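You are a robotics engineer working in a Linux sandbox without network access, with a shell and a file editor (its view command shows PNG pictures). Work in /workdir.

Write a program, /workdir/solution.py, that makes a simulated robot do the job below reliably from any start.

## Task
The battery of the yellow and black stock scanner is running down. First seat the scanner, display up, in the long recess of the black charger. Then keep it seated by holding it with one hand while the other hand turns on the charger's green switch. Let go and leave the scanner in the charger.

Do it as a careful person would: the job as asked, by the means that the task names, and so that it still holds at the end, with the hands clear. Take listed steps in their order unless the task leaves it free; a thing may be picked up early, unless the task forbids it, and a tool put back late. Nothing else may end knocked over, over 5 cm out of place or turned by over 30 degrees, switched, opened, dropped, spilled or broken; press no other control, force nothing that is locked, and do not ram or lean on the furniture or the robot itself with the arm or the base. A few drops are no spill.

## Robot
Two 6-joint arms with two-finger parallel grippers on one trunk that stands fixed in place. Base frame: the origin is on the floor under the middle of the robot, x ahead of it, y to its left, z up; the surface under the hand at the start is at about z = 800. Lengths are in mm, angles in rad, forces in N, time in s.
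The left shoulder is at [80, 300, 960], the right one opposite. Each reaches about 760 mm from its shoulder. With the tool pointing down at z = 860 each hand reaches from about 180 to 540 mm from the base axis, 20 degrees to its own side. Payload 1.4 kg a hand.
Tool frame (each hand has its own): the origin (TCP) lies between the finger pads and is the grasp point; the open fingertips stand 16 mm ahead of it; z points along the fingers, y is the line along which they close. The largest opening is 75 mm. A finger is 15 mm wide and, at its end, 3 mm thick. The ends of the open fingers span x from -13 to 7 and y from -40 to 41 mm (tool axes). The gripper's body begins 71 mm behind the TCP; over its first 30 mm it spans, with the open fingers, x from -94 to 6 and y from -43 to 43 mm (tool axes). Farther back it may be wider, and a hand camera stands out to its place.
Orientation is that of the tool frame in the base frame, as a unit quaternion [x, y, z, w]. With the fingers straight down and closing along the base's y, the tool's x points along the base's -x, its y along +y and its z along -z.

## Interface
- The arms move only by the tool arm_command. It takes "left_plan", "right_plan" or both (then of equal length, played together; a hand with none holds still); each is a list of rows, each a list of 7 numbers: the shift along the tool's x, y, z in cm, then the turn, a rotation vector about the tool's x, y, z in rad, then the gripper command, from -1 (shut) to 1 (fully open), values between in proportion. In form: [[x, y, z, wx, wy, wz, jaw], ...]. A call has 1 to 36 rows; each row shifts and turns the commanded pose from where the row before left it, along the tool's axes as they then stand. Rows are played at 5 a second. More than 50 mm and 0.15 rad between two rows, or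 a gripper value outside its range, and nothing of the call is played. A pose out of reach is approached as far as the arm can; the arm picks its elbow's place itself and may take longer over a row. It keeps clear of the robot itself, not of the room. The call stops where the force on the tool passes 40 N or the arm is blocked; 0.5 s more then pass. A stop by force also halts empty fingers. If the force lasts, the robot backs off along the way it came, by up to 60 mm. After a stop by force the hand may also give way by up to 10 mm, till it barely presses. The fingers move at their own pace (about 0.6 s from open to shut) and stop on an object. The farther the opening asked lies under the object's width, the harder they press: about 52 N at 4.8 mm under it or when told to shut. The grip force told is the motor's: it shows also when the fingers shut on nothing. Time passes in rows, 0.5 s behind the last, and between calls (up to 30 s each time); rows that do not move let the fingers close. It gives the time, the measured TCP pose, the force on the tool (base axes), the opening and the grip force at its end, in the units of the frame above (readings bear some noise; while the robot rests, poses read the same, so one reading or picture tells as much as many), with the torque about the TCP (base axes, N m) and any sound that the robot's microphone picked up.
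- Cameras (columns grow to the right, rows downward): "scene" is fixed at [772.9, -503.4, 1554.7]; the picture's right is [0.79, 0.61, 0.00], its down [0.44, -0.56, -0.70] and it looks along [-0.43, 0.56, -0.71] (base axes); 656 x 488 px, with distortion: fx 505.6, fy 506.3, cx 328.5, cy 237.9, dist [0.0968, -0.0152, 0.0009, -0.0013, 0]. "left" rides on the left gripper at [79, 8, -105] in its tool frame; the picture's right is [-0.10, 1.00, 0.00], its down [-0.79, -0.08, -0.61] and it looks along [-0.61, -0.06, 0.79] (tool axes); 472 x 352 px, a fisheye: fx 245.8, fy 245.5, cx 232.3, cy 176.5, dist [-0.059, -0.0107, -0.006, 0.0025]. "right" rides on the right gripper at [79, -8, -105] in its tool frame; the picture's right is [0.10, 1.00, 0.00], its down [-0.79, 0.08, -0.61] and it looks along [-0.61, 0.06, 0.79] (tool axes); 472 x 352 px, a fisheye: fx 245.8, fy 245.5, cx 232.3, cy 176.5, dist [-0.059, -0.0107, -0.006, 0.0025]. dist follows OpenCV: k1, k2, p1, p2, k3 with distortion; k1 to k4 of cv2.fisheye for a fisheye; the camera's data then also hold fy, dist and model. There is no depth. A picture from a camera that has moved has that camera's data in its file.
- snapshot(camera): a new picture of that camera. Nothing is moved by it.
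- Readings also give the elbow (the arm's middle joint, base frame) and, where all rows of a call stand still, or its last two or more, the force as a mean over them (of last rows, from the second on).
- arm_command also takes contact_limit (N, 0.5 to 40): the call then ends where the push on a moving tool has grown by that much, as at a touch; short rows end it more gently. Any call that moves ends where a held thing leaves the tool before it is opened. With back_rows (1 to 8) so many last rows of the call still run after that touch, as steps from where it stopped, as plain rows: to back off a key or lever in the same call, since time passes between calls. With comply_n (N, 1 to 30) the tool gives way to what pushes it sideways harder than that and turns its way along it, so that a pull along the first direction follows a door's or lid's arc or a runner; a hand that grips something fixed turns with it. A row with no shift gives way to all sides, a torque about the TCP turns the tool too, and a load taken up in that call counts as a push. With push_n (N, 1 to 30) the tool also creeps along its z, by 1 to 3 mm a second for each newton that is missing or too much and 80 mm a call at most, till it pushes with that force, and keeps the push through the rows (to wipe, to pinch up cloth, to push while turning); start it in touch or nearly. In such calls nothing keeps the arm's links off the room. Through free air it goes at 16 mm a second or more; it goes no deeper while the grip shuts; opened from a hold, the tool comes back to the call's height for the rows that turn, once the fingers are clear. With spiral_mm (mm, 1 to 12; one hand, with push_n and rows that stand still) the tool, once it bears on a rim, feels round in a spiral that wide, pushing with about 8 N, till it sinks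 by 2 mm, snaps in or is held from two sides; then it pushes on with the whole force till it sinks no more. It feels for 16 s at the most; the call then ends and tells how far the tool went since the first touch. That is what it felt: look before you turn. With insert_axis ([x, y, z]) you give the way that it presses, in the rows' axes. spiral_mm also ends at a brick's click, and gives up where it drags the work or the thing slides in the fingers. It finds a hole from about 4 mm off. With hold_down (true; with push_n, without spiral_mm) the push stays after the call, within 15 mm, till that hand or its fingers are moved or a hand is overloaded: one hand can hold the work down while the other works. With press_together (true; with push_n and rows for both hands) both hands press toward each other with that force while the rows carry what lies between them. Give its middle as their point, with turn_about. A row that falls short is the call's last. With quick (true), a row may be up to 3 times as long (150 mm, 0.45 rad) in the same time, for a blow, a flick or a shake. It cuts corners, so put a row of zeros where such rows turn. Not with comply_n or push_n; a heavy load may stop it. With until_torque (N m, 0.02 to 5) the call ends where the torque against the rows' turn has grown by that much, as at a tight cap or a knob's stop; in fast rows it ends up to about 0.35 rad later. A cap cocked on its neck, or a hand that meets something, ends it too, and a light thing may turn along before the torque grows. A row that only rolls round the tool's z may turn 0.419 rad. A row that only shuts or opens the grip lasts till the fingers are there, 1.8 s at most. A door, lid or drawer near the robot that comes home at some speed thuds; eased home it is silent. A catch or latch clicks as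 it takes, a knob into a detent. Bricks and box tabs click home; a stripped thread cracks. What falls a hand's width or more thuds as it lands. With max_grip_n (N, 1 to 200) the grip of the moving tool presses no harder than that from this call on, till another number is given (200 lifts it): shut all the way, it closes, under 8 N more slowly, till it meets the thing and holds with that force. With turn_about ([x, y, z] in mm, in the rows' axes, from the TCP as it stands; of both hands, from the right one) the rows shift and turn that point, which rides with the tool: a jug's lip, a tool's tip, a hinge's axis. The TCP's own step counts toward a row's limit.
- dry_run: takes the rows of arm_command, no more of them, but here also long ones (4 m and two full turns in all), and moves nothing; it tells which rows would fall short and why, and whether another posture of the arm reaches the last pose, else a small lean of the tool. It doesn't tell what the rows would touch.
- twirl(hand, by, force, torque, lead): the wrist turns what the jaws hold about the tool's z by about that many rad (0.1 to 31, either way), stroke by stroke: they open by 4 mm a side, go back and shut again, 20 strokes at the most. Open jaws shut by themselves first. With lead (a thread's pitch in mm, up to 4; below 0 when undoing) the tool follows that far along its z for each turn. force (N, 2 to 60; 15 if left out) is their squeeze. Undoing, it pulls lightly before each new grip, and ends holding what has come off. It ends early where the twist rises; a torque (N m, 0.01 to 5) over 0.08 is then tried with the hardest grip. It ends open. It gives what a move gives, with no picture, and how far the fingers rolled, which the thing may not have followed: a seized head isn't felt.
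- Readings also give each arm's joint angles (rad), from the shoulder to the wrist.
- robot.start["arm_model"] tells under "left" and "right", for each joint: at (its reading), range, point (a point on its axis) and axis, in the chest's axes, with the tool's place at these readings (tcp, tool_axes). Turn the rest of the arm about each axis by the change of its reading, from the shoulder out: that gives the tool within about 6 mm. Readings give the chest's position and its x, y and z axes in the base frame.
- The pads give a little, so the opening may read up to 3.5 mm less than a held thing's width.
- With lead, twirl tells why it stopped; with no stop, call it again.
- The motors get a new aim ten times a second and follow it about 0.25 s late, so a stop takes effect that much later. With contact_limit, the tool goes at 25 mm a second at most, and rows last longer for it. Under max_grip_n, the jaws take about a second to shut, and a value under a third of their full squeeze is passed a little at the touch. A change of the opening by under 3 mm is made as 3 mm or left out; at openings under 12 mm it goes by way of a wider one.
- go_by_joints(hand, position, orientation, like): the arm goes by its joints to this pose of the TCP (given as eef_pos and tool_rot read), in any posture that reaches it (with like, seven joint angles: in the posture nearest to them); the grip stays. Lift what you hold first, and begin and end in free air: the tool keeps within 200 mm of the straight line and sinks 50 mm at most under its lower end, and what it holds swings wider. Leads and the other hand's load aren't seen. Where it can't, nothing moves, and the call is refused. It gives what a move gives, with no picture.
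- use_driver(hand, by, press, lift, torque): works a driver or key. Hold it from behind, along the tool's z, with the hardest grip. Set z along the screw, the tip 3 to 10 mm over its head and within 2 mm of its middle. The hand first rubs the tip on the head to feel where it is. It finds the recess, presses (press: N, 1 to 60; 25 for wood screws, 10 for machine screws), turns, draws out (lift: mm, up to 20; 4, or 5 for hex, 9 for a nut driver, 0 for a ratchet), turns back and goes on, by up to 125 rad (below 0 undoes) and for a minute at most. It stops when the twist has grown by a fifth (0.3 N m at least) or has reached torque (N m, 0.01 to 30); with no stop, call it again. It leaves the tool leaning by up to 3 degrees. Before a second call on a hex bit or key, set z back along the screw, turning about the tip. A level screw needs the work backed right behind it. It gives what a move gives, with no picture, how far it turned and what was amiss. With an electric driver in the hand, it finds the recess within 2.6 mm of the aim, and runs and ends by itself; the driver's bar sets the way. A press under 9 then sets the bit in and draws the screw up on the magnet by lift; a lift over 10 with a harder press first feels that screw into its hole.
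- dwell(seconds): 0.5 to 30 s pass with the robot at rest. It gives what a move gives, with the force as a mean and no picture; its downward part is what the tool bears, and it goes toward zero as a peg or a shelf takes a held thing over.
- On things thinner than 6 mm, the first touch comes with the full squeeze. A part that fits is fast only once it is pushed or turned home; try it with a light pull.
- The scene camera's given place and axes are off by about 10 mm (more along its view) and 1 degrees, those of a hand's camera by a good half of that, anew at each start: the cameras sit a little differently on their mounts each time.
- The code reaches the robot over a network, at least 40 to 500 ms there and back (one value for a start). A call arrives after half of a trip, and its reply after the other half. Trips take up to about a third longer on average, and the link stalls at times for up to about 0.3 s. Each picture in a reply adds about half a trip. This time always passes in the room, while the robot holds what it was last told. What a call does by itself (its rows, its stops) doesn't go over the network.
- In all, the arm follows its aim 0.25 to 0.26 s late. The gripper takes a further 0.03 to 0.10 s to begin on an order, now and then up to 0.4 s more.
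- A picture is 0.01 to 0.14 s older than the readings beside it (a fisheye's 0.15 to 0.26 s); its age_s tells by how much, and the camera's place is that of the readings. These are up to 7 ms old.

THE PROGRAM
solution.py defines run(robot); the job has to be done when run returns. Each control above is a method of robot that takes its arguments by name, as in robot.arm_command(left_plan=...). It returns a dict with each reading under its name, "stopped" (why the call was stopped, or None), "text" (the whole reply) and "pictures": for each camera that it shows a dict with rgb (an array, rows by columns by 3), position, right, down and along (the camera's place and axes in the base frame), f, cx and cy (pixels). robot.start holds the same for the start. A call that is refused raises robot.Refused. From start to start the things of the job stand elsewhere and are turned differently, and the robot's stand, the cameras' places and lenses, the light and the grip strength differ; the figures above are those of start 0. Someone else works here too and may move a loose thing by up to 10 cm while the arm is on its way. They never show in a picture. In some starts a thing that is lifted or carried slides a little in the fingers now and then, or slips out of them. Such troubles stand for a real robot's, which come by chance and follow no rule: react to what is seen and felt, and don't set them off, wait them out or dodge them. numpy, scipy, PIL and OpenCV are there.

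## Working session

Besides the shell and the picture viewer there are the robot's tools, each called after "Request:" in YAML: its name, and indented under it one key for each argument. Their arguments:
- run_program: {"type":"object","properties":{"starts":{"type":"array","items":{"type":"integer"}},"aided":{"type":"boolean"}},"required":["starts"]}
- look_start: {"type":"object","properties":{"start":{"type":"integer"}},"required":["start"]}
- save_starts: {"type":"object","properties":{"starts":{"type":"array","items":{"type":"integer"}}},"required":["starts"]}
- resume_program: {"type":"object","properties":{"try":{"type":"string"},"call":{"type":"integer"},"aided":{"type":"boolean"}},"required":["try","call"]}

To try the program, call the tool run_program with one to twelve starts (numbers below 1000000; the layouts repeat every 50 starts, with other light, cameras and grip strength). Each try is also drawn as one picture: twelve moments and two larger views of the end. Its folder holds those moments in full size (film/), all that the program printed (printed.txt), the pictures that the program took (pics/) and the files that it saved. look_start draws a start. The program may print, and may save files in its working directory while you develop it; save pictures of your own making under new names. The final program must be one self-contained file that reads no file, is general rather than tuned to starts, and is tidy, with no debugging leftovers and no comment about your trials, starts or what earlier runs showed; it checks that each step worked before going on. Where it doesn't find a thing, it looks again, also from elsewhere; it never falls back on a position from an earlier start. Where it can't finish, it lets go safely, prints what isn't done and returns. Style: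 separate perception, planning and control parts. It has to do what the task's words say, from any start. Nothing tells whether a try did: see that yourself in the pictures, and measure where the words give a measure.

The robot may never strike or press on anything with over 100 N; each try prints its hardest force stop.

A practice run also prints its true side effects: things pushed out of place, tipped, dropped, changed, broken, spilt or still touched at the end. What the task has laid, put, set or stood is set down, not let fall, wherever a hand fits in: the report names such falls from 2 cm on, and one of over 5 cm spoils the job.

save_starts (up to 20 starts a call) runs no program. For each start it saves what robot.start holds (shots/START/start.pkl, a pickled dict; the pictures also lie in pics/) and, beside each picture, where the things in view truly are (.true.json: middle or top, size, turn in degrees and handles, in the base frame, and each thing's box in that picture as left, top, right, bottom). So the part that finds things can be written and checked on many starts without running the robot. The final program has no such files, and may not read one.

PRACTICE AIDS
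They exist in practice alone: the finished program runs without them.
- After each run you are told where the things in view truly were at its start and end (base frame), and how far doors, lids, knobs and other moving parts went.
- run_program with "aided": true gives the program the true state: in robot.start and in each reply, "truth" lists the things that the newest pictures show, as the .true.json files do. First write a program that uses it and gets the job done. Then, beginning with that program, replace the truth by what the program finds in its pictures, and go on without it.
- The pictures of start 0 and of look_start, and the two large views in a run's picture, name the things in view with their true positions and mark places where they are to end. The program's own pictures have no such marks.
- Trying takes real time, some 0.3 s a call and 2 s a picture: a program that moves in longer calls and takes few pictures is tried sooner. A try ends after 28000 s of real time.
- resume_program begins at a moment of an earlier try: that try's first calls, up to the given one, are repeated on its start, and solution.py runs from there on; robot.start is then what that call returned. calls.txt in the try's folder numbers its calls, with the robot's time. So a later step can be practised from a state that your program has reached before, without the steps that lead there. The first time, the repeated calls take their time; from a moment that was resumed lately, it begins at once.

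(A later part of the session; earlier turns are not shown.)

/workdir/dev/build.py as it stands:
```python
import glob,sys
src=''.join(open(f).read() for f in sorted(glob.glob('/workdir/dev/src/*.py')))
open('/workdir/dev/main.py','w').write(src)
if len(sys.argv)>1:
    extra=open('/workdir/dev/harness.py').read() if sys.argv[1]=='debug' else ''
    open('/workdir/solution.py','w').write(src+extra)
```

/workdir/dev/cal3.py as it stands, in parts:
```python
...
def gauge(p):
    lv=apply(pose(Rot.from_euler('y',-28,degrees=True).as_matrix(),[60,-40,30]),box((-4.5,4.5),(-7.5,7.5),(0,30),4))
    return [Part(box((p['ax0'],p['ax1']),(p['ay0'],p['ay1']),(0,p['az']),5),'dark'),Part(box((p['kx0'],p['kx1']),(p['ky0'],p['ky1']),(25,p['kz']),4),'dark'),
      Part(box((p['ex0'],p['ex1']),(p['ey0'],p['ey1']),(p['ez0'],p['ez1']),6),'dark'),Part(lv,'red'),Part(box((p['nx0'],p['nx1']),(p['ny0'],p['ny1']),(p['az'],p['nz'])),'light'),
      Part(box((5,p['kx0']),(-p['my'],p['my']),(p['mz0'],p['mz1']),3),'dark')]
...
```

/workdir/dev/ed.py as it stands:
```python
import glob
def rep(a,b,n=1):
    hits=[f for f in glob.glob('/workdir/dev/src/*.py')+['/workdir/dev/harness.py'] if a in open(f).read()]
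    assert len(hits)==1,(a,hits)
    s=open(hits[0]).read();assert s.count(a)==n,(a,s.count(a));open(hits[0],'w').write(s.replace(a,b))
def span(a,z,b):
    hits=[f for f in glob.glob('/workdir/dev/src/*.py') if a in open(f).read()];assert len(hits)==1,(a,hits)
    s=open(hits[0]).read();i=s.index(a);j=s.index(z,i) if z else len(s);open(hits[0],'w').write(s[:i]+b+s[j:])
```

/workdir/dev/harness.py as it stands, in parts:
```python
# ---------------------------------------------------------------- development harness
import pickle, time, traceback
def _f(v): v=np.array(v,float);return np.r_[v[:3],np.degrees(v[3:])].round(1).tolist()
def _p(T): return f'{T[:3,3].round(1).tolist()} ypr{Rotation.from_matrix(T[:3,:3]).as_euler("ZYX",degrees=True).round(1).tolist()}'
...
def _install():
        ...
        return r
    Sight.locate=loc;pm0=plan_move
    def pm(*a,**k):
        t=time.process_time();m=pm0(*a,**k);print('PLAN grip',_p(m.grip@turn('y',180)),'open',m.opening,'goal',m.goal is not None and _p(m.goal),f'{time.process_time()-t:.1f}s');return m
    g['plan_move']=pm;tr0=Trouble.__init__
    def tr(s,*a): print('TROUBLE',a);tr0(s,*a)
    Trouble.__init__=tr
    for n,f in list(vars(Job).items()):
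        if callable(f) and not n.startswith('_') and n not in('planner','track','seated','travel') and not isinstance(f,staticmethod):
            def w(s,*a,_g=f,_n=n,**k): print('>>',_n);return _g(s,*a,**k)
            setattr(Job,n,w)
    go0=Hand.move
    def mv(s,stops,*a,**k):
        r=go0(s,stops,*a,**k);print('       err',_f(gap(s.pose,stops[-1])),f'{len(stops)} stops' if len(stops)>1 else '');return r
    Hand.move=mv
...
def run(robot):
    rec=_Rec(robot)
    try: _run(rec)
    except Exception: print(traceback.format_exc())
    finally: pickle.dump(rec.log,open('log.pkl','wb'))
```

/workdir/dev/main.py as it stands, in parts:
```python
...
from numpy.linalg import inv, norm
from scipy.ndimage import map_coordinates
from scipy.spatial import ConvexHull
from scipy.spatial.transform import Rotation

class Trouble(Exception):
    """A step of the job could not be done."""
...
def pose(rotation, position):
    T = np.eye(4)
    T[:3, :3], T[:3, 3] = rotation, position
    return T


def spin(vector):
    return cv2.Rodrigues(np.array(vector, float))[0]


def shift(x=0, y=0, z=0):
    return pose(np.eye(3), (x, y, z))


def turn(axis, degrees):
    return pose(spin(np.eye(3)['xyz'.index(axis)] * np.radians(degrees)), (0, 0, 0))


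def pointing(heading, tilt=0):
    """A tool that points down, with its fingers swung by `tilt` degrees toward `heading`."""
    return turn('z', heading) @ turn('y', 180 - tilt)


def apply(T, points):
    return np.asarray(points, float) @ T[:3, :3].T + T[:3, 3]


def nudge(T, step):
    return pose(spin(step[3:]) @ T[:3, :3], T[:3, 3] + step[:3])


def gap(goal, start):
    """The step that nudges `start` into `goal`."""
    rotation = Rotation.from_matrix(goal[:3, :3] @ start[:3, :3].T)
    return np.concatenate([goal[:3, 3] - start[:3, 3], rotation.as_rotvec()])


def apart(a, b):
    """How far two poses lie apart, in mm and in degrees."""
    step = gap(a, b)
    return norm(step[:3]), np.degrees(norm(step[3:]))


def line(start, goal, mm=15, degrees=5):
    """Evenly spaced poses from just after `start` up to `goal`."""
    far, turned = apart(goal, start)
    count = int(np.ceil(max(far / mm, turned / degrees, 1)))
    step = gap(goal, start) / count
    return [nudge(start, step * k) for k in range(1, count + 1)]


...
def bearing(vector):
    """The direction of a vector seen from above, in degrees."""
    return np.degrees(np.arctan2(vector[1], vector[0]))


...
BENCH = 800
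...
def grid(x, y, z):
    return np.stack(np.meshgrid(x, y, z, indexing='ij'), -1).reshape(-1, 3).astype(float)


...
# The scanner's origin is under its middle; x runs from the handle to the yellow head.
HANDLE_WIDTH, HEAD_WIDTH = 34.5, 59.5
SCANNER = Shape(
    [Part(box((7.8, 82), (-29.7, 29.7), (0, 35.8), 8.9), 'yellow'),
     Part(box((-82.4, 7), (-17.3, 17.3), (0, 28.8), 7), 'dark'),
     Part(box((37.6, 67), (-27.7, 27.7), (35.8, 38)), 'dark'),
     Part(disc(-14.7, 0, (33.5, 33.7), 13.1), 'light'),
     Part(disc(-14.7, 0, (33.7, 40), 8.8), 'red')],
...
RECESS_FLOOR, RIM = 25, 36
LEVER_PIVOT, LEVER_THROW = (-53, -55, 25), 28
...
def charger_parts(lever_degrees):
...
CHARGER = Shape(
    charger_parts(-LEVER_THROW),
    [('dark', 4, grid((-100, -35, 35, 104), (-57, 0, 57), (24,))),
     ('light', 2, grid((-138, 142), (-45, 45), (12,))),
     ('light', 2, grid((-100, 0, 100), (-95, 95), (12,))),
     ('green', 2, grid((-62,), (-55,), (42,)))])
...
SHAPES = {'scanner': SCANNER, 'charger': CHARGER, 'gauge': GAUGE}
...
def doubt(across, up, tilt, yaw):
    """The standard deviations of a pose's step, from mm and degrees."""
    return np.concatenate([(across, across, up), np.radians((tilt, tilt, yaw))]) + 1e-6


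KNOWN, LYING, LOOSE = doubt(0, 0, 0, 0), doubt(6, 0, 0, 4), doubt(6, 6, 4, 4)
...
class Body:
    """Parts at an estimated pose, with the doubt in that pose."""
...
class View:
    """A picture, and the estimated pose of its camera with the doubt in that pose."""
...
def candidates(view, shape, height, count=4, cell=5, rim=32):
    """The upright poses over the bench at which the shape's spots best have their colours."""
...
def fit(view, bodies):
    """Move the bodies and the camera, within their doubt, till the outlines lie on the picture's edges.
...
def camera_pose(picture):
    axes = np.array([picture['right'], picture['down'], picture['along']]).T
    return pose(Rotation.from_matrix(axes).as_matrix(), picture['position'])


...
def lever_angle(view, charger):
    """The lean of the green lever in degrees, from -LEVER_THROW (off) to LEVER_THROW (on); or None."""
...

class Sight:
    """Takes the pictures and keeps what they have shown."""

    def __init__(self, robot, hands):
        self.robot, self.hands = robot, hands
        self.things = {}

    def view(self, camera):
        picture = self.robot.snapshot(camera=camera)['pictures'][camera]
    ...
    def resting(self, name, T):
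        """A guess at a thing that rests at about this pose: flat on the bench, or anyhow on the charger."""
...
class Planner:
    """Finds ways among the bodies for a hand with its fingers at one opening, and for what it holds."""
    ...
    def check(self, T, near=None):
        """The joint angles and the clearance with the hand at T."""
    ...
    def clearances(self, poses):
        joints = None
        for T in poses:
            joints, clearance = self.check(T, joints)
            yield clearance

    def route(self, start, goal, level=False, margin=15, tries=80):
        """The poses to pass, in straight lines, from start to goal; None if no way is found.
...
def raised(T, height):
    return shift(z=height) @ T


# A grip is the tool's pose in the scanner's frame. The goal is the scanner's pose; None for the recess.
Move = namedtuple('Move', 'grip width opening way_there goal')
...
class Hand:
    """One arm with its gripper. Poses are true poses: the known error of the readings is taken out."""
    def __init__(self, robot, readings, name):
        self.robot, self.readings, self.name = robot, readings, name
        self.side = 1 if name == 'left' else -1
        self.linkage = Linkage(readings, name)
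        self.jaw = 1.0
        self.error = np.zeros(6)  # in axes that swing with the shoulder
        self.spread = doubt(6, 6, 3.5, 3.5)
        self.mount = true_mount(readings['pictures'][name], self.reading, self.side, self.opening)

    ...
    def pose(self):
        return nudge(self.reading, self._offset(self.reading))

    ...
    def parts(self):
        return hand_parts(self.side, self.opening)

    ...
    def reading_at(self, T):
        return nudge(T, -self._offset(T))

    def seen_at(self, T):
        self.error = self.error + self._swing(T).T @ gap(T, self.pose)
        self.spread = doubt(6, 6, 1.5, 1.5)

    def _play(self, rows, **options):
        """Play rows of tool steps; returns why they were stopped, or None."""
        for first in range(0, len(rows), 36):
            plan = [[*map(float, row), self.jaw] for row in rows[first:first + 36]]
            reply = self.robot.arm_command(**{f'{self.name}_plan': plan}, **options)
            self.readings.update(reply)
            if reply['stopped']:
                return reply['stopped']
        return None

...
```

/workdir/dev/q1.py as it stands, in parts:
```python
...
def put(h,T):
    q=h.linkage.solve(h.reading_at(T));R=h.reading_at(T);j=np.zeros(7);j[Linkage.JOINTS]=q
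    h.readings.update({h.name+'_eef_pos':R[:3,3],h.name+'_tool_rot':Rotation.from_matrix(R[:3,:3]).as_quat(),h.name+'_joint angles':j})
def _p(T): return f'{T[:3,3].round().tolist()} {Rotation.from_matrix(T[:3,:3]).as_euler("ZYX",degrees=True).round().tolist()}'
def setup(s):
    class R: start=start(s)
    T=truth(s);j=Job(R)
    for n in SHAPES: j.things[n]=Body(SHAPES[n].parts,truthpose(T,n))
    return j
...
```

```bash
cd /workdir/dev && cp -r src src_v1 && cat > /tmp/e1.py <<'E'
import sys; sys.path.insert(0,'/workdir/dev')
from ed import *
rep("from scipy.ndimage import map_coordinates\n","from scipy.ndimage import map_coordinates\nfrom scipy.optimize import linprog\n")
rep("HANDLE_WIDTH, HEAD_WIDTH = 34.5, 59.5\n","HANDLE_WIDTH, HEAD_WIDTH = 34.5, 59.5\nSOLE = np.vstack([grid(np.linspace(-77, 14, 24), (-12, 12), (0,)), grid(np.linspace(14, 75, 16), (-23, 0, 23), (0,))])\n")
span("class Sight:","",'''def resting(name, T, things):
    """A guess at a thing let down at this pose: flat on the bench or, for the scanner, on the charger."""
    flat = shift(*T[:2, 3], BENCH) @ turn('z', bearing(T[:3, 0]))
    if name == 'scanner':
        charger = things['charger']
        under = apply(inv(charger.T) @ flat, SOLE)[:, :2]
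        ground = np.max([np.all((under > part.corners.min(0)[:2]) & (under < part.corners.max(0)[:2]), 1)
                         * part.corners[:, 2].max() for part in charger.parts], 0)
        if ground.any():
            rise, roll, height = linprog((15, 0, 1), -SOLE - (0, 0, 1), -ground, bounds=(None, None)).x
            lean = pose(spin(np.arctan((roll, -rise, 0))), (0, 0, height))
            return Body(SCANNER.parts, flat @ lean, LOOSE)
    return Body(SHAPES[name].parts, flat, LYING)


class Sight:
    """Takes the pictures and keeps what they have shown."""

    def __init__(self, robot, hands):
        self.robot, self.hands = robot, hands
        self.things = {}

    def view(self, camera):
        picture = self.robot.snapshot(camera=camera)['pictures'][camera]
        blockers = [apply(body.T, part.corners) for name, hand in self.hands.items() if name != camera
                    for body in hand.bodies() for part in body.parts]
        if camera not in self.hands:
            return View(picture, camera_pose(picture), doubt(15, 15, 0.8, 0.8), blockers)
        hand = self.hands[camera]
        blockers += [apply(hand.pose, part.corners) for part in hand.parts[:-2]]
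        return View(picture, hand.pose @ hand.mount, hand.spread, blockers)

    def locate(self, camera, name, guesses=(), search=True):
        """Look for a thing: near the guesses (bodies) first, then all over the bench.

        When it is found, all that the picture tells is kept: its pose and that of the hand that
        bears the camera. Returns the view, or None.
        """
        view = self.view(camera)
        expected = view.T
        for body in itertools.chain(guesses, self._search(view, name) if search else ()):
            things = {other: Body(thing.parts, thing.T, thing.spread) for other, thing in self.things.items()
                      if other != 'scanner'}
            things[name] = Body(body.parts, body.T, body.spread)
            count, share = dict(zip(things, fit(view, list(things.values()))))[name]
            if count >= 35 and share >= (0.5 if body in guesses else 0.58):
                self.things.update(things)
                if camera in self.hands:
                    self.hands[camera].seen_at(view.T @ inv(self.hands[camera].mount))
                return view
            view.T = expected
        return None

    def _search(self, view, name):
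        for height in (0, RECESS_FLOOR + 3, 14) if name == 'scanner' else (0,):
            for T in candidates(view, SHAPES[name], BENCH + height):
                body = resting(name, T, self.things)
                if abs(body.T[2, 3] - T[2, 3]) < 12:
                    yield body


''')
span("# A grip is the tool's pose","",'''# A grip is the tool's pose in the scanner's frame. The place is on the bench; None for the charger.
Move = namedtuple('Move', 'grip width opening way_there place')
HOVER, CARRY, OVER_RIM = 65, 26, 20


def seat_of(charger):
    return charger @ shift(z=RECESS_FLOOR)


def berths_of(charger):
    """The seat and, within shorter reach, poses with the nose in the recess and the handle on the rim."""
    return [seat_of(charger)] + [seat_of(charger) @ shift(73 - short) @ turn('y', dip) @ shift(-73)
                                 for short, dip in ((45, 5.5), (70, 7))]


def gate_of(charger):
    """Where the scanner waits before the charger, high enough to pass over the rim."""
    return seat_of(charger) @ shift(-212, 0, OVER_RIM)


def is_seated(things):
    step = gap(inv(seat_of(things['charger'].T)) @ things['scanner'].T, np.eye(4))
    return np.all(np.abs(step) < (8, 8, 3.5, *np.radians((4, 2.3, 7))))


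def is_over_charger(things):
    return apart(things['scanner'].T, seat_of(things['charger'].T))[0] < 100


def spare_bend(hand, things, berth, grip):
    """How far the elbow is from its limit as the hand lays the scanner there; None if it cannot."""
    planner = Planner(hand, [things['charger']], round(HANDLE_WIDTH))
    checks = [planner.check(raised(berth, height) @ grip) for height in (0, OVER_RIM)]
    if all(clearance > 0 for _, clearance in checks):
        return min(joints[2] for joints, _ in checks) - hand.linkage.low[2]
    return None


def berthing_grips(hand, things, berth, tilts):
    """The grips on the handle with which the hand can lay the scanner there, the easiest first."""
    rated = []
    for x, tilt in itertools.product((-45, -54, -62), tilts):
        grip = shift(x, 0, 21) @ pointing(0, tilt)
        bend = spare_bend(hand, things, berth, grip)
        if bend is not None and bend > 0.08:
            rated.append((tilt - 0.5 * x + 100 * max(0.35 - bend, 0), grip))
    return [grip for _, grip in sorted(rated, key=lambda pair: pair[0])][:6]


def turning_grips(lean):
    """Grips from above, with the scanner's width there, for moving it to a better place."""
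    sides = [shift(z=0.2 * lean) @ turn('x', angle) for angle in {lean, -lean}]
    for places, width in (((-34, -48, -62), HANDLE_WIDTH), ((48,), HEAD_WIDTH)):
        for tilt, heading, x, side in itertools.product((0, 18, -18, 35, -35), (0, 180), places, sides):
            yield shift(x, 0, 22) @ side @ pointing(heading, tilt), width


def fitting_opening(hand, things, grip, width, margin):
    """The widest opening with which the hand can come down to this grip; or None."""
    T = things['scanner'].T @ grip
    for opening in ((64, 54, 47) if width == HANDLE_WIDTH else (75,)):
        others = Planner(hand, [body for name, body in things.items() if name != 'scanner'], opening)
        whole = Planner(hand, list(things.values()), opening)
        descent = line(raised(T, HOVER), T)
        if (all(clearance > 2.5 for clearance in whole.clearances(descent[::-1]))
                and all(clearance > margin for clearance in others.clearances(raised(P, margin) for P in descent))):
            return opening
    return None


def staging_places(hand, things, grips):
    """Places on the bench from which the scanner can be taken straight to the charger."""
    for x, y, heading in sorted(itertools.product((-225, -260, -290), (0, 50, 100, -50), (0, -25, -50, 25)),
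                                key=lambda place: abs(place[0] + 225) + abs(place[1]) + 2 * abs(place[2])):
        T = things['charger'].T @ shift(x, y) @ turn('z', heading)
        if fitting_opening(hand, {**things, 'scanner': Body(SCANNER.parts, T)}, grips[0], HANDLE_WIDTH, 20):
            yield T


def plan_move(hand, other_arm, things):
    """How to take the scanner to the charger or, failing that, to a place from where that can be done."""
    scanner, charger = things['scanner'].T, things['charger'].T
    fixed = [body for name, body in things.items() if name != 'scanner'] + other_arm
    grips = next(filter(None, (berthing_grips(hand, things, berth, (25, 32, 38, 44, 48, 51))
                               for berth in berths_of(charger))), None)
    if not grips:
        raise Trouble('the recess is out of reach')

    def moves(grip, width, places, margin):
        opening = fitting_opening(hand, things, grip, width, margin)
        start = scanner @ grip
        way = opening and Planner(hand, fixed + [things['scanner']], opening).route(hand.pose, raised(start, HOVER))
        carrier = Planner(hand, fixed, round(width), inv(grip))
        for place in places if way else ():
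            end = gate_of(charger) if place is None else raised(place, CARRY)
            if ((place is None and is_over_charger(things))
                    or carrier.route(raised(start, CARRY), end @ grip, level=True, tries=40)):
                yield Move(grip, width, opening, way, place)

    def all_moves():
        if is_over_charger(things):  # up there the hand may lie flatter, and so it reaches farther
            for grip in berthing_grips(hand, things, seat_of(charger), range(32, 66, 3)):
                yield from moves(grip, HANDLE_WIDTH, [None], 3)
        for grip in grips:
            yield from moves(grip, HANDLE_WIDTH, [None], 10)
        places = list(itertools.islice(staging_places(hand, things, grips), 12))
        for lean, margin in ((0, 10), (0, 4), (7, 4), (13, 4)):
            for grip, width in turning_grips(lean):
                yield from moves(grip, width, places, margin)

    move = next(all_moves(), None)
    if move is None:
        raise Trouble('the hand finds no way to the scanner')
    return move


''')
rep("        self.jaw = 1.0\n","        self.jaw = 1.0\n        self.command = self.reading  # what the reading would be without load and contact\n")
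span("    def _play(self, rows","",'''    def _play(self, rows):
        """Play rows of tool steps; returns why they were stopped, or None."""
        for first in range(0, len(rows), 36):
            plan = [[*map(float, row), self.jaw] for row in rows[first:first + 36]]
            try:
                reply = self.robot.arm_command(**{f'{self.name}_plan': plan})
            except self.robot.Refused as refusal:
                return f'refused: {refusal}'
            self.readings.update(reply)
            if reply['stopped']:
                self.command = self.reading
                return reply['stopped']
            for row in plan:
                self.command = self.command @ pose(spin(row[3:6]), 10 * np.array(row[:3]))
        return None

    def move(self, stops, pace=22, slack=False):
        """Go through the poses in straight lines, at up to `pace` mm a row; returns why it stopped, or None.

        The pull that the joints have built up against a load or a contact stays, unless `slack` takes it out.
        """
        here, rows = self.command if slack else self.reading, []
        for stop in stops:
            start, whole = here, gap(self.reading_at(stop), here)
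            count = int(np.ceil(1.5 * max(norm(whole[:3]), 220 * norm(whole[3:]), 1) / pace))
            for share in np.linspace(0, 1, count + 1)[1:]:
                there = nudge(start, whole * share ** 2 * (3 - 2 * share))
                step = gap(there, here).reshape(2, 3) @ here[:3, :3]
                rows.append(np.concatenate([step[0] / 10, step[1]]))
                here = there
        return self._play(rows + [np.zeros(6)])

    def go(self, stops, pace=22, within=None, slack=False):
        """Move and, if asked, make up for load and friction to end within so many mm."""
        stopped = self.move(stops, pace, slack)
        for _ in range(3 if within else 0):
            far, turned = apart(self.pose, stops[-1])
            if stopped or (far < within and turned < within / 2):
                break
            stopped = self.move(stops[-1:], pace)
        if stopped:
            raise Trouble(f'the {self.name} hand was stopped: {stopped}')

    def note_no_strain(self):
        self.command = self.reading

    def set_fingers(self, opening):
        self.jaw = opening / 37.5 - 1
        self._play([np.zeros(6)] * 3)


class Job:
    """The steps of the job."""

    VANTAGES = [shift(330, 130, 1020) @ pointing(-25, 35), shift(330, 150, 1040) @ pointing(35, 25),
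                shift(330, 90, 1060) @ pointing(-10, 0), shift(400, 60, 1000) @ pointing(-10, 30),
                shift(330, 60, 1000) @ pointing(60, 10)]

    def __init__(self, robot):
        readings = dict(robot.start)
        self.left, self.right = Hand(robot, readings, 'left'), Hand(robot, readings, 'right')
        self.sight = Sight(robot, {'left': self.left, 'right': self.right})
        self.things = self.sight.things
        self.held = None  # the scanner's pose in the left tool's frame while it is gripped
        self.seated = self.switched = False

    def planner(self, hand):
        other = self.right if hand is self.left else self.left
        carrying = hand is self.left and self.held is not None
        bodies = [body for name, body in self.things.items() if not (carrying and name == 'scanner')]
        return Planner(hand, bodies + other.bodies(), hand.opening, self.held if carrying else None)

    def travel(self, hand, goals):
        """Take an empty hand to the first of the goals to which there is a free way."""
        planner = self.planner(hand)
        way = next(filter(None, (planner.route(hand.pose, goal) for goal in goals)), None)
        if not way:
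            raise Trouble(f'the {hand.name} hand finds no free way')
        if apart(way[-1], hand.pose)[0] > 20:
            hand.go(way)

    # Looking

    def survey(self):
        """Find the charger, then the gauge."""
        self.left.go([shift(-20, -40, 60) @ self.left.pose])
        for vantage in self.VANTAGES:
            self.travel(self.left, [vantage])
            if 'charger' not in self.things:
                self.sight.locate('scene', 'charger')
                seen = self.things.pop('charger', None)
                guesses = [Body(seen.parts, seen.T, doubt(20, 0, 0, 0.7))] if seen else []
                if self.sight.locate('left', 'charger', guesses):
                    self.things['charger'].spread = KNOWN
            elif self.sight.locate('left', 'gauge') or self.sight.locate('scene', 'gauge'):
                self.things['gauge'].spread = doubt(3, 0, 0, 1)
                break
        if 'charger' not in self.things:
            raise Trouble('the charger was not found')

    def watch(self):
        """Bring the right hand to where its camera sees the charger and the bench before it."""
        charger = self.things['charger'].T
        self.travel(self.right, [charger @ shift(x, -150, 175) @ pointing(heading, 38)
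                                 for x in (-70, -110) for heading in (80, 65)])

    def look_for_scanner(self, camera):
        guesses = []
        if 'scanner' in self.things:
            last = self.things['scanner'].T
            guesses = [resting('scanner', last, self.things)]
            if guesses[0].spread is LOOSE:
                guesses.insert(0, Body(SCANNER.parts, last, LOOSE))
        return self.sight.locate(camera, 'scanner', guesses)

    def find_scanner(self, cameras):
        for vantage in [None] + self.VANTAGES:
            if vantage is not None:
                self.travel(self.left, [vantage, raised(vantage, 50)])
            if any(self.look_for_scanner(camera) for camera in cameras):
                self.seated = is_seated(self.things)
                return
        raise Trouble('the scanner was not found')

    def track(self):
        """Measure how the scanner lies in the fingers; returns whether it was seen."""
        guess = Body(SCANNER.parts, self.left.pose @ self.held, LOOSE)
        if not any(self.sight.locate(camera, 'scanner', [guess], False) for camera in ('right', 'left', 'scene')):
            self.things['scanner'] = guess
            return False
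        self.held = inv(self.left.pose) @ self.things['scanner'].T
        self.seated = is_seated(self.things)
        return True

    def read_lever(self):
        """The lever's lean as a camera sees it, or None."""
        charger = self.things['charger'].T
        for camera in ('right', 'scene', 'left'):
            view = self.sight.locate(camera, 'charger', [Body(charger_parts(None), charger)], False)
            angle = view and lever_angle(view, charger)
            if angle is not None:
                self.things['charger'].parts = charger_parts(np.sign(angle) * LEVER_THROW)
                return angle
        self.things['charger'].parts = CHARGER.parts
        return None

    # The left hand

    def close_on(self, width):
        self.left.note_no_strain()
        self.left.set_fingers(0)
        if not -3.5 < self.left.opening - width < 7:
            raise Trouble('the fingers did not close on the scanner')
        self.held = inv(self.left.pose) @ self.things['scanner'].T

    def grasp(self, move):
        """Come down on the scanner in stages, looking before each, and grip it."""
        self.left.set_fingers(move.opening)
        self.left.go(move.way_there)
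        planned = self.things['scanner'].T
        for height in (HOVER, 36, 0):
            if not any(self.look_for_scanner(camera) for camera in ('left', 'right')):
                raise Trouble('the scanner is no longer under the hand')
            far, turned = apart(self.things['scanner'].T, planned)
            if far > 20 or turned > 10:
                raise Trouble('the scanner has moved')
            self.left.go([raised(self.things['scanner'].T @ move.grip, height)], 10, within=2.5 if height else 1.5)
        self.close_on(move.width)

    def lift(self):
        self.seated = False
        self.left.go([raised(self.left.pose, OVER_RIM if is_over_charger(self.things) else CARRY)], 10, within=5)
        self.track()

    def carry(self, goal, within, margin):
        """Take the scanner to a pose without lifting it any higher; returns whether it was seen there."""
        way = self.planner(self.left).route(self.left.pose, goal @ inv(self.held), True, margin)
        if not way:
            raise Trouble('there is no free way for the scanner')
        self.left.go(way, 16, within)
        return self.track()

    def set_down(self, goal):
        """Lower the scanner till it touches, then let its support take the weight."""
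        self.left.go([goal @ inv(self.held)], 6)
        self.left.go([raised(goal @ inv(self.held), -2)], 5, slack=True)

    def open_fingers(self):
        """Open just enough to free the scanner."""
        if self.held is not None:
            self.things['scanner'].T, self.held = self.left.pose @ self.held, None
        self.left.set_fingers(min(max(self.left.opening + 13, 48), 75))

    def withdraw(self):
        self.left.go([raised(self.left.pose, HOVER + 10)], 12, slack=True)

    def insert(self):
        """Lay the scanner in the recess or, if the hand does not reach, half way in."""
        charger = self.things['charger'].T
        for _ in range(0 if is_over_charger(self.things) else 3):
            self.carry(gate_of(charger), 4, 15)
            far, turned = apart(self.things['scanner'].T, gate_of(charger))
            if far < 7 and turned < 3:
                break
        for passes in range(7):
            berth = next((berth for berth in berths_of(charger)
                          if spare_bend(self.left, self.things, berth, inv(self.held)) is not None), None)
            if berth is None:
                raise Trouble('the recess is out of reach with this grip')
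            seen = self.carry(raised(berth, OVER_RIM), 2, 3)
            far, turned = apart(self.things['scanner'].T, raised(berth, OVER_RIM))
            if seen and max(far / 2.5, turned / 1.2) < 1 + 0.15 * passes:
                return self.set_down(berth)
        raise Trouble('the scanner cannot be brought over the recess')

    def seat_scanner(self):
        """Bring the scanner into the recess, if need be by way of other places, and keep hold of it."""
        for _ in range(5):
            self.find_scanner(('left', 'right', 'scene'))
            move = plan_move(self.left, self.right.bodies(), self.things)
            self.grasp(move)
            if move.place is not None:
                self.lift()
                self.carry(raised(move.place, CARRY), 5, 15)
                self.set_down(move.place)
            elif not is_seated(self.things):
                self.lift()
                self.insert()
            self.open_fingers()  # so it settles flat
            if move.place is None and self.look_for_scanner('right') and is_seated(self.things):
                self.close_on(move.width)
                self.left.go([raised(self.left.pose, -5)], 4)
                return
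            self.withdraw()
        raise Trouble('the scanner does not go into the recess')

    # The right hand

    def push_lever(self):
        """Push the lever over with the shut fingertips; returns whether it clicked."""
        pivot = self.things['charger'].T @ shift(*LEVER_PIVOT)
        attitude = pointing(50, 50) @ turn('z', 90) @ shift(4.8, -2.9, -16)

        def tip_at(x, y=0, z=0):
            return pivot @ shift(x, 4 + y, 18 + z) @ attitude

        self.right.set_fingers(0)
        self.travel(self.right, [tip_at(-45, -25, 25)])
        for stop in (tip_at(-35, -5, 5), tip_at(-26), tip_at(-26)):
            self.sight.locate('right', 'charger', [self.things['charger']], False)
            self.right.go([stop], 10, within=1.5)
        self.right.note_no_strain()
        clicked = False
        for _ in range(10):
            tip = (inv(pivot) @ self.right.pose @ inv(attitude))[0, 3]
            if tip > 0 or clicked or self.right.move([tip_at(min(tip + 12, 5))], 4):
                break
            clicked = self.right.heard_click
        self.right.go([self.right.pose @ shift(z=-4), self.right.pose @ shift(z=-50)], 8, slack=True)
        return clicked

    def switch_on(self):
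        for _ in range(3):
            if not (self.track() and self.seated):
                raise Trouble('the held scanner is not seated')
            clicked = self.push_lever()
            self.watch()
            angle = self.read_lever()
            self.switched = clicked if angle is None else angle > LEVER_THROW / 2
            if self.switched:
                return
        raise Trouble('the switch does not go over')

    # The whole job

    def let_go(self):
        """Free the left hand, after lowering onto what is below any scanner that it still holds."""
        if self.held is not None and self.left.opening > HANDLE_WIDTH / 2:
            planner, start = self.planner(self.left), self.left.pose
            depth = next((d for d in range(0, 100, 2) if planner.check(raised(start, -d))[1] < 1), 0)
            self.left.move([raised(start, -depth)], 5)
            self.left.move([raised(start, -depth)], 5, slack=True)
        self.open_fingers()
        if self.left.pose[2, 3] < BENCH + 2 * HOVER:
            self.withdraw()

    def attempt(self):
        self.watch()
        self.seat_scanner()
        if not self.switched:
            self.switch_on()
        self.let_go()
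        self.travel(self.left, self.VANTAGES)
        self.find_scanner(('right', 'left', 'scene'))
        if not self.seated:
            raise Trouble('the scanner has left its seat')

    def work(self):
        """Do the job. After a mishap, let go and go on from how the things then lie."""
        self.survey()
        for left_over in reversed(range(8)):
            try:
                return self.attempt()
            except Trouble:
                self.let_go()
                if not left_over:
                    raise


def run(robot):
    job = Job(robot)
    try:
        job.work()
    except Trouble as trouble:
        undone = [step for step, done in (('seating the scanner', job.seated), ('switching on', job.switched))
                  if not done]
        print(f'Not done: {" and ".join(undone) or "the last check"}, because {trouble}.')
    else:
        print('Done: the scanner is seated and the charger is on.')
''')
rep("            self.readings.update(reply)\n","            self.readings.update(reply)\n            self.heard_click = 'click' in str(reply.get('heard'))\n")
rep("        self.jaw = 1.0\n","        self.jaw, self.heard_click = 1.0, False\n")
rep("""'goal',m.goal is not None and _p(m.goal)""","""'place',m.place is not None and _p(m.place)""")
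rep("""n not in('planner','track','seated','travel')""","""n not in('planner','track','look_for_scanner','travel','carry')""")
E
python /tmp/e1.py && python build.py debug && sed -i 's/m\.goal/m.place/g' q1.py && python q1.py
```

```text
0 -1 [ 10.  49. 111.] sc [313.0, 248.0, 800.0] [-82.0, grip [-34.0, 0.0, 22.0] [0.0, -0.0, 0.0] op64 way1 goal [-225.0, 50.0, 0.0] [0.0, 0.0, 0.0] 1.0Traceback (most recent call last):
  File "/workdir/dev/q1.py", line 19, in <module>
    put(L,j.VANTAGES[1]);j.right.go=lambda way,*a:put(j.right,way[-1]);j.watch();t=time.time()
                                                                       ~~~~~~~^^
  File "/workdir/dev/main.py", line 948, in watch
    self.travel(self.right, [charger @ shift(x, -150, 175) @ pointing(heading, 38)
    ~~~~~~~~~~~^^^^^^^^^^^^^^^^^^^^^^^^^^^^^^^^^^^^^^^^^^^^^^^^^^^^^^^^^^^^^^^^^^^
                             for x in (-70, -110) for heading in (80, 65)])
                             ^^^^^^^^^^^^^^^^^^^^^^^^^^^^^^^^^^^^^^^^^^^^^^
  File "/workdir/dev/main.py", line 922, in travel
    raise Trouble(f'the {hand.name} hand finds no free way')
main.Trouble: the right hand finds no free way
```

```bash
cd /workdir/dev && cat > q2.py <<'E'
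from q1 import *
for s in range(50):
    j=setup(s);put(j.left,j.VANTAGES[1]);pl=j.planner(j.right);C=j.things['charger'].T
    o=[]
    for x,y,z,h,t in((-70,-150,175,80,38),(-70,-150,175,65,38),(-110,-150,175,80,38),(-110,-150,175,65,38),(-130,-170,165,65,42),(-130,-170,165,55,42)):
        g=C@shift(x,y,z)@pointing(h,t);q,c=pl.check(g)
        o.append('-' if q is None else f'{q[2]:.2f}/{c:.0f}/{"ok" if pl.route(j.right.pose,g) else "no"}')
    print(s,C[:2,3].round(),round(pl.check(j.right.pose)[1]),o)
E
python q2.py | head -30
```

```text
0 [ 638. -100.] 23 ['-', '0.68/113/ok', '-', '1.10/113/ok', '1.32/103/ok', '1.47/103/ok']
1 [688.  50.] 23 ['-', '-', '-', '-', '0.99/133/ok', '1.14/133/ok']
2 [638.   0.] 23 ['-', '0.71/123/ok', '0.84/138/ok', '1.12/131/ok', '1.40/111/ok', '1.51/106/ok']
3 [638.  50.] 23 ['-', '0.56/123/ok', '0.77/139/ok', '1.05/139/ok', '1.37/133/ok', '1.47/133/ok']
4 [638.   0.] 23 ['-', '0.71/123/ok', '0.84/138/ok', '1.12/131/ok', '1.40/111/ok', '1.51/106/ok']
5 [688.  50.] 23 ['-', '-', '-', '-', '0.99/133/ok', '1.14/133/ok']
6 [688.  50.] 21 ['-', '-', '-', '-', '0.99/133/ok', '1.14/133/ok']
7 [688.   0.] 23 ['-', '-', '-', '0.51/131/ok', '1.03/111/ok', '1.19/106/ok']
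8 [638.  50.] 23 ['-', '0.57/123/ok', '0.77/139/ok', '1.05/139/ok', '1.37/133/ok', '1.47/133/ok']
9 [638.   0.] 23 ['-', '0.70/123/ok', '0.84/138/ok', '1.12/131/ok', '1.40/111/ok', '1.51/106/ok']
10 [688. -50.] 23 ['-', '-', '-', '0.56/113/ok', '1.01/103/ok', '1.19/103/ok']
11 [638.   0.] 23 ['-', '0.70/123/ok', '0.84/138/ok', '1.12/131/ok', '1.39/111/ok', '1.51/106/ok']
12 [638.   0.] 23 ['-', '0.71/123/ok', '0.84/138/ok', '1.12/131/ok', '1.40/111/ok', '1.51/106/ok']
13 [ 638. -100.] 23 ['-', '0.68/113/ok', '-', '1.10/113/ok', '1.32/103/ok', '1.47/103/ok']
14 [688. -50.] 23 ['-', '-', '-', '0.56/113/ok', '1.01/103/ok', '1.19/103/ok']
15 [ 638. -100.] 23 ['-', '0.68/113/ok', '-', '1.10/113/ok', '1.32/103/ok', '1.47/103/ok']
16 [ 638. -100.] 23 ['-', '0.68/113/ok', '-', '1.10/113/ok', '1.32/103/ok', '1.47/103/ok']
17 [688. -50.] 23 ['-', '-', '-', '0.55/113/ok', '1.01/103/ok', '1.18/103/ok']
18 [ 638. -100.] 23 ['-', '0.68/113/ok', '-', '1.10/113/ok', '1.32/103/ok', '1.47/103/ok']
19 [638.  50.] 23 ['-', '0.57/123/ok', '0.77/139/ok', '1.05/139/ok', '1.37/133/ok', '1.47/133/ok']
20 [688.   0.] 23 ['-', '-', '-', '0.51/131/ok', '1.03/111/ok', '1.19/106/ok']
21 [638.  50.] 23 ['-', '0.57/123/ok', '0.77/139/ok', '1.05/139/ok', '1.37/133/ok', '1.47/133/ok']
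22 [638.   0.] 23 ['-', '0.70/123/ok', '0.84/138/ok', '1.12/131/ok', '1.40/111/ok', '1.51/106/ok']
23 [688.   0.] 23 ['-', '-', '-', '0.51/131/ok', '1.03/111/ok', '1.19/106/ok']
24 [638.   0.] 23 ['-', '0.70/123/ok', '0.84/138/ok', '1.12/131/ok', '1.40/111/ok', '1.51/106/ok']
25 [688.   0.] 23 ['-', '-', '-', '0.51/131/ok', '1.03/111/ok', '1.19/106/ok']
26 [ 638. -100.] 23 ['-', '0.68/113/ok', '-', '1.10/113/ok', '1.32/103/ok', '1.47/103/ok']
27 [688.  50.] 23 ['-', '-', '-', '-', '0.99/133/ok', '1.14/133/ok']
28 [638.   0.] 23 ['-', '0.71/123/ok', '0.84/138/ok', '1.12/131/ok', '1.40/111/ok', '1.51/106/ok']
29 [638.   0.] 23 ['-', '0.71/123/ok', '0.84/138/ok', '1.12/131/ok', '1.40/111/ok', '1.51/106/ok']
```

```bash
cd /workdir/dev && cat > /tmp/e2.py <<'E'
import sys; sys.path.insert(0,'/workdir/dev')
from ed import *
rep("""[charger @ shift(x, -150, 175) @ pointing(heading, 38)
                                 for x in (-70, -110) for heading in (80, 65)])""","""[charger @ shift(x, -160, 160) @ pointing(heading, 36)
                                 for x, heading in ((-85, 75), (-110, 68), (-130, 65), (-160, 55))])""")
E
python /tmp/e2.py && python build.py debug && python q1.py
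```

```text
0 -1 [ 10.  49. 111.] sc [313.0, 248.0, 800.0] [-82.0, grip [-34.0, 0.0, 22.0] [0.0, -0.0, 0.0] op64 way1 goal [-225.0, 50.0, 0.0] [0.0, 0.0, 0.0] 1.5
1 38 [ 39.  88. 151.] sc [341.0, 87.0, 800.0] [-77.0, grip [-45.0, 0.0, 21.0] [0.0, -48.0, 0.0] op64 way1 goal seat 0.2
2 18 [ 34.  78. 151.] sc [313.0, -8.0, 800.0] [-22.0, grip [-34.0, 0.0, 22.0] [0.0, -0.0, 0.0] op64 way1 goal [-225.0, 0.0, 0.0] [0.0, 0.0, 0.0] 0.6
3 37 [ 37.  82. 151.] sc [305.0, 197.0, 800.0] [-130.0, grip [-34.0, 0.0, 22.0] [0.0, -0.0, 0.0] op64 way1 goal [-225.0, 0.0, 0.0] [0.0, 0.0, 0.0] 0.6
4 18 [ 33.  76. 151.] sc [533.0, 209.0, 800.0] [-22.0, grip [-45.0, 0.0, 21.0] [0.0, -44.0, 0.0] op64 way1 goal seat 0.7
5 40 [ 42.  90. 151.] sc [329.0, 105.0, 800.0] [168.0, grip [-34.0, 0.0, 22.0] [180.0, -0.0, 0.0] op64 way1 goal [-260.0, 0.0, 0.0] [25.0, 0.0, 0.0] 0.5
6 39 [ 43.  91. 151.] sc [386.0, 85.0, 800.0] [-74.0, grip [-45.0, 0.0, 21.0] [0.0, -48.0, 0.0] op64 way1 goal seat 0.2
7 6 [ 17.  54. 151.] sc [416.0, 150.0, 800.0] [111.0, grip [-34.0, 0.0, 22.0] [180.0, -0.0, 0.0] op64 way1 goal [-225.0, 0.0, 0.0] [25.0, 0.0, 0.0] 0.6
8 37 [ 37.  82. 151.] sc [408.0, 117.0, 800.0] [168.0, grip [-34.0, 0.0, 22.0] [180.0, -0.0, 0.0] op64 way1 goal [-225.0, 0.0, 0.0] [25.0, 0.0, 0.0] 0.5
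9 20 [ 35.  76. 151.] sc [380.0, 108.0, 800.0] [-86.0, grip [-45.0, 0.0, 21.0] [0.0, -44.0, 0.0] op64 way1 goal seat 0.3
10 45 [ 49.  99. 151.] sc [314.0, 61.0, 800.0] [-110.0, grip [-62.0, 0.0, 21.0] [0.0, -51.0, 0.0] op64 way1 goal seat 0.7
11 19 [ 34.  78. 151.] sc [437.0, 73.0, 800.0] [-49.0, grip [-45.0, 0.0, 21.0] [0.0, -44.0, 0.0] op64 way1 goal seat 0.2
12 17 [ 33.  77. 151.] sc [306.0, -40.0, 800.0] [32.0, grip [-34.0, 0.0, 22.0] [0.0, -0.0, 0.0] op64 way1 goal [-225.0, 0.0, 0.0] [0.0, 0.0, 0.0] 0.4
13 2 [ 13.  52. 111.] sc [322.0, 123.0, 800.0] [107.0, grip [-34.0, 0.0, 22.0] [180.0, -0.0, 0.0] op64 way1 goal [-225.0, 50.0, 0.0] [25.0, 0.0, 0.0] 1.0
14 42 [ 48.  96. 151.] sc [525.0, 102.0, 800.0] [-51.0, grip [-62.0, 0.0, 21.0] [0.0, -51.0, 0.0] op64 way1 goal seat 0.7
15 -1 [ 10.  50. 111.] sc [335.0, 112.0, 800.0] [41.0, grip [-62.0, 0.0, 21.0] [0.0, -51.0, 0.0] op64 way1 goal seat 0.6
16 -1 [ 10.  50. 111.] sc [527.0, 92.0, 800.0] [-100.0, grip [48.0, 0.0, 22.0] [0.0, -35.0, 0.0] op75 way1 goal [-225.0, 0.0, 0.0] [0.0, 0.0, 0.0] 2.0
17 42 [ 48.  97. 151.] sc [359.0, 161.0, 800.0] [172.0, grip [-34.0, 0.0, 22.0] [180.0, -0.0, 0.0] op64 way1 goal [-225.0, 0.0, 0.0] [25.0, 0.0, 0.0] 0.9
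18 -1 [ 10.  48. 111.] sc [484.0, 143.0, 800.0] [-154.0, grip [-34.0, 0.0, 22.0] [180.0, -18.0, 0.0] op64 way2 goal [-225.0, 50.0, 0.0] [25.0, 0.0, 0.0] 1.5
19 39 [ 39.  84. 151.] sc [411.0, 137.0, 800.0] [-26.0, grip [-45.0, 0.0, 21.0] [0.0, -38.0, 0.0] op64 way1 goal seat 0.1
20 5 [ 18.  56. 151.] sc [352.0, 195.0, 800.0] [128.0, grip [-34.0, 0.0, 22.0] [180.0, -0.0, 0.0] op64 way1 goal [-225.0, 0.0, 0.0] [25.0, 0.0, 0.0] 0.5
21 37 [ 40.  85. 151.] sc [354.0, 89.0, 800.0] [54.0, grip [-45.0, 0.0, 21.0] [0.0, -38.0, 0.0] op64 way1 goal seat 0.2
22 19 [ 34.  78. 151.] sc [286.0, 151.0, 800.0] [160.0, grip [-34.0, 0.0, 22.0] [180.0, -0.0, 0.0] op64 way1 goal [-225.0, 0.0, 0.0] [25.0, 0.0, 0.0] 0.5
23 5 [ 16.  54. 151.] sc [590.0, 205.0, 800.0] [108.0, grip [48.0, 0.0, 23.0] [0.0, 0.0, -7.0] op75 way1 goal [-290.0, 0.0, 0.0] [0.0, 0.0, 0.0] 3.7
24 17 [ 32.  76. 151.] sc [395.0, 235.0, 800.0] [-80.0, grip [-34.0, 0.0, 22.0] [0.0, -0.0, 0.0] op64 way1 goal [-225.0, 0.0, 0.0] [0.0, 0.0, 0.0] 0.6
25 5 [ 16.  54. 151.] sc [323.0, 208.0, 800.0] [-24.0, grip [-34.0, 0.0, 22.0] [0.0, -0.0, 0.0] op64 way1 goal [-225.0, 0.0, 0.0] [0.0, 0.0, 0.0] 0.4
26 -1 [ 10.  50. 111.] sc [293.0, 163.0, 800.0] [64.0, grip [-34.0, 0.0, 22.0] [0.0, -0.0, 0.0] op64 way1 goal [-225.0, 50.0, 0.0] [0.0, 0.0, 0.0] 1.0
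27 39 [ 40.  88. 151.] sc [328.0, 19.0, 800.0] [130.0, grip [-34.0, 0.0, 22.0] [180.0, -0.0, 0.0] op64 way1 goal [-260.0, 0.0, 0.0] [25.0, 0.0, 0.0] 0.6
28 19 [ 34.  77. 151.] sc [398.0, 164.0, 800.0] [132.0, grip [-34.0, 0.0, 22.0] [180.0, -0.0, 0.0] op64 way1 goal [-225.0, 0.0, 0.0] [25.0, 0.0, 0.0] 0.7
29 21 [ 36.  78. 151.] sc [380.0, 163.0, 800.0] [32.0, grip [-45.0, 0.0, 21.0] [0.0, -44.0, 0.0] op64 way1 goal seat 0.2
30 41 [ 48.  97. 151.] sc [369.0, 62.0, 800.0] [-8.0, grip [-62.0, 0.0, 21.0] [0.0, -51.0, 0.0] op64 way1 goal seat 0.6
31 19 [ 34.  78. 151.] sc [370.0, -1.0, 800.0] [56.0, grip [-34.0, 0.0, 22.0] [0.0, -0.0, 0.0] op64 way1 goal [-225.0, 0.0, 0.0] [0.0, 0.0, 0.0] 0.4
32 3 [ 13.  51. 151.] sc [460.0, 90.0, 800.0] [-45.0, grip [-54.0, 0.0, 21.0] [0.0, -51.0, 0.0] op64 way1 goal seat 0.2
33 -1 [ 11.  51. 143.] sc [402.0, 33.0, 800.0] [-169.0, grip [-34.0, 0.0, 22.0] [180.0, -0.0, 0.0] op64 way1 goal [-225.0, 0.0, 0.0] [25.0, 0.0, 0.0] 0.6
34 19 [ 34.  77. 151.] sc [367.0, 32.0, 800.0] [5.0, grip [-45.0, 0.0, 21.0] [0.0, -44.0, 0.0] op64 way1 goal seat 0.2
35 43 [ 49.  98. 151.] sc [579.0, 106.0, 800.0] [60.0, the hand finds no way to the scanner 3.9
36 38 [ 39.  88. 151.] sc [437.0, 191.0, 800.0] [-72.0, grip [-45.0, 0.0, 21.0] [0.0, -48.0, 0.0] op64 way1 goal seat 0.2
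37 38 [ 38.  83. 151.] sc [517.0, 200.0, 800.0] [-107.0, grip [-34.0, 0.0, 22.0] [0.0, -0.0, 0.0] op64 way1 goal [-225.0, 0.0, 0.0] [0.0, 0.0, 0.0] 0.5
38 -1 [ 11.  49. 143.] sc [545.0, 227.0, 800.0] [-167.0, grip [-34.0, 0.0, 22.0] [180.0, -18.0, 0.0] op64 way1 goal [-225.0, 0.0, 0.0] [25.0, 0.0, 0.0] 0.7
39 38 [ 40.  85. 151.] sc [380.0, 107.0, 800.0] [-115.0, grip [-45.0, 0.0, 21.0] [0.0, -38.0, 0.0] op64 way1 goal seat 0.2
40 4 [ 15.  53. 143.] sc [344.0, 149.0, 800.0] [142.0, grip [-34.0, 0.0, 22.0] [180.0, -0.0, 0.0] op64 way1 goal [-225.0, 0.0, 0.0] [25.0, 0.0, 0.0] 0.5
41 38 [ 40.  88. 151.] sc [369.0, 67.0, 800.0] [-129.0, grip [-34.0, 0.0, 22.0] [0.0, -0.0, 0.0] op64 way1 goal [-225.0, 0.0, 0.0] [0.0, 0.0, 0.0] 0.4
42 17 [ 32.  75. 151.] sc [426.0, 196.0, 800.0] [-98.0, grip [-34.0, 0.0, 22.0] [180.0, -0.0, 0.0] op64 way1 goal [-225.0, 0.0, 0.0] [25.0, 0.0, 0.0] 1.0
43 35 [ 35.  81. 151.] sc [425.0, 95.0, 800.0] [-143.0, grip [-34.0, 0.0, 22.0] [180.0, -0.0, 0.0] op64 way1 goal [-225.0, 0.0, 0.0] [25.0, 0.0, 0.0] 1.2
44 40 [ 42.  90. 151.] sc [402.0, 85.0, 800.0] [-101.0, grip [-45.0, 0.0, 21.0] [0.0, -48.0, 0.0] op64 way1 goal seat 0.2
45 17 [ 33.  77. 151.] sc [450.0, 27.0, 800.0] [-128.0, grip [-34.0, 0.0, 22.0] [0.0, -0.0, 0.0] op64 way1 goal [-225.0, 0.0, 0.0] [0.0, 0.0, 0.0] 0.5
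46 19 [ 34.  78. 151.] sc [403.0, 138.0, 800.0] [85.0, grip [-34.0, 0.0, 22.0] [0.0, -0.0, 0.0] op64 way1 goal [-225.0, 0.0, 0.0] [0.0, 0.0, 0.0] 0.4
47 17 [ 33.  76. 151.] sc [289.0, 214.0, 800.0] [45.0, grip [-34.0, 0.0, 22.0] [0.0, -0.0, 0.0] op64 way1 goal [-225.0, 0.0, 0.0] [0.0, 0.0, 0.0] 0.5
48 19 [ 34.  77. 151.] sc [410.0, 171.0, 800.0] [42.0, grip [-45.0, 0.0, 21.0] [0.0, -44.0, 0.0] op64 way1 goal seat 0.2
49 -1 [ 11.  51. 111.] sc [265.0, 140.0, 800.0] [-115.0, grip [-34.0, 0.0, 22.0] [0.0, -0.0, 0.0] op64 way1 goal [-225.0, 50.0, 0.0] [0.0, 0.0, 0.0] 0.9
```

```bash
cd /workdir/dev && python - <<'E'
s=open('harness.py').read()
s=s.replace("import pickle, time, traceback\n","""import pickle, time, traceback, builtins
_L=[]
def print(*a):
    m=' '.join(map(str,a));_L.append(m)
    if not m.startswith((' ','>>','PLAN')): builtins.print(m[:600] if not m.startswith('Traceback') else m[-900:])
""")
s=s.replace("finally: pickle.dump(rec.log,open('log.pkl','wb'))","finally: pickle.dump(rec.log,open('log.pkl','wb'));open('log.txt','w').write('\\n'.join(_L)+'\\n')")
s=s.replace("def run(robot):\n    rec=","def run(robot):\n    _L.clear();rec=")
open('harness.py','w').write(s)
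E
python build.py debug; tail -5 /workdir/solution.py; df -h /workdir | tail -1; du -sh /workdir/runs/008*
```

```text
def run(robot):
    _L.clear();rec=_Rec(robot)
    try: _run(rec)
    except Exception: print(traceback.format_exc())
    finally: pickle.dump(rec.log,open('log.pkl','wb'));open('log.txt','w').write('\n'.join(_L)+'\n')
/dev/vda        252G  1.7G   80G   3% /
21M	/workdir/runs/008_start34
```

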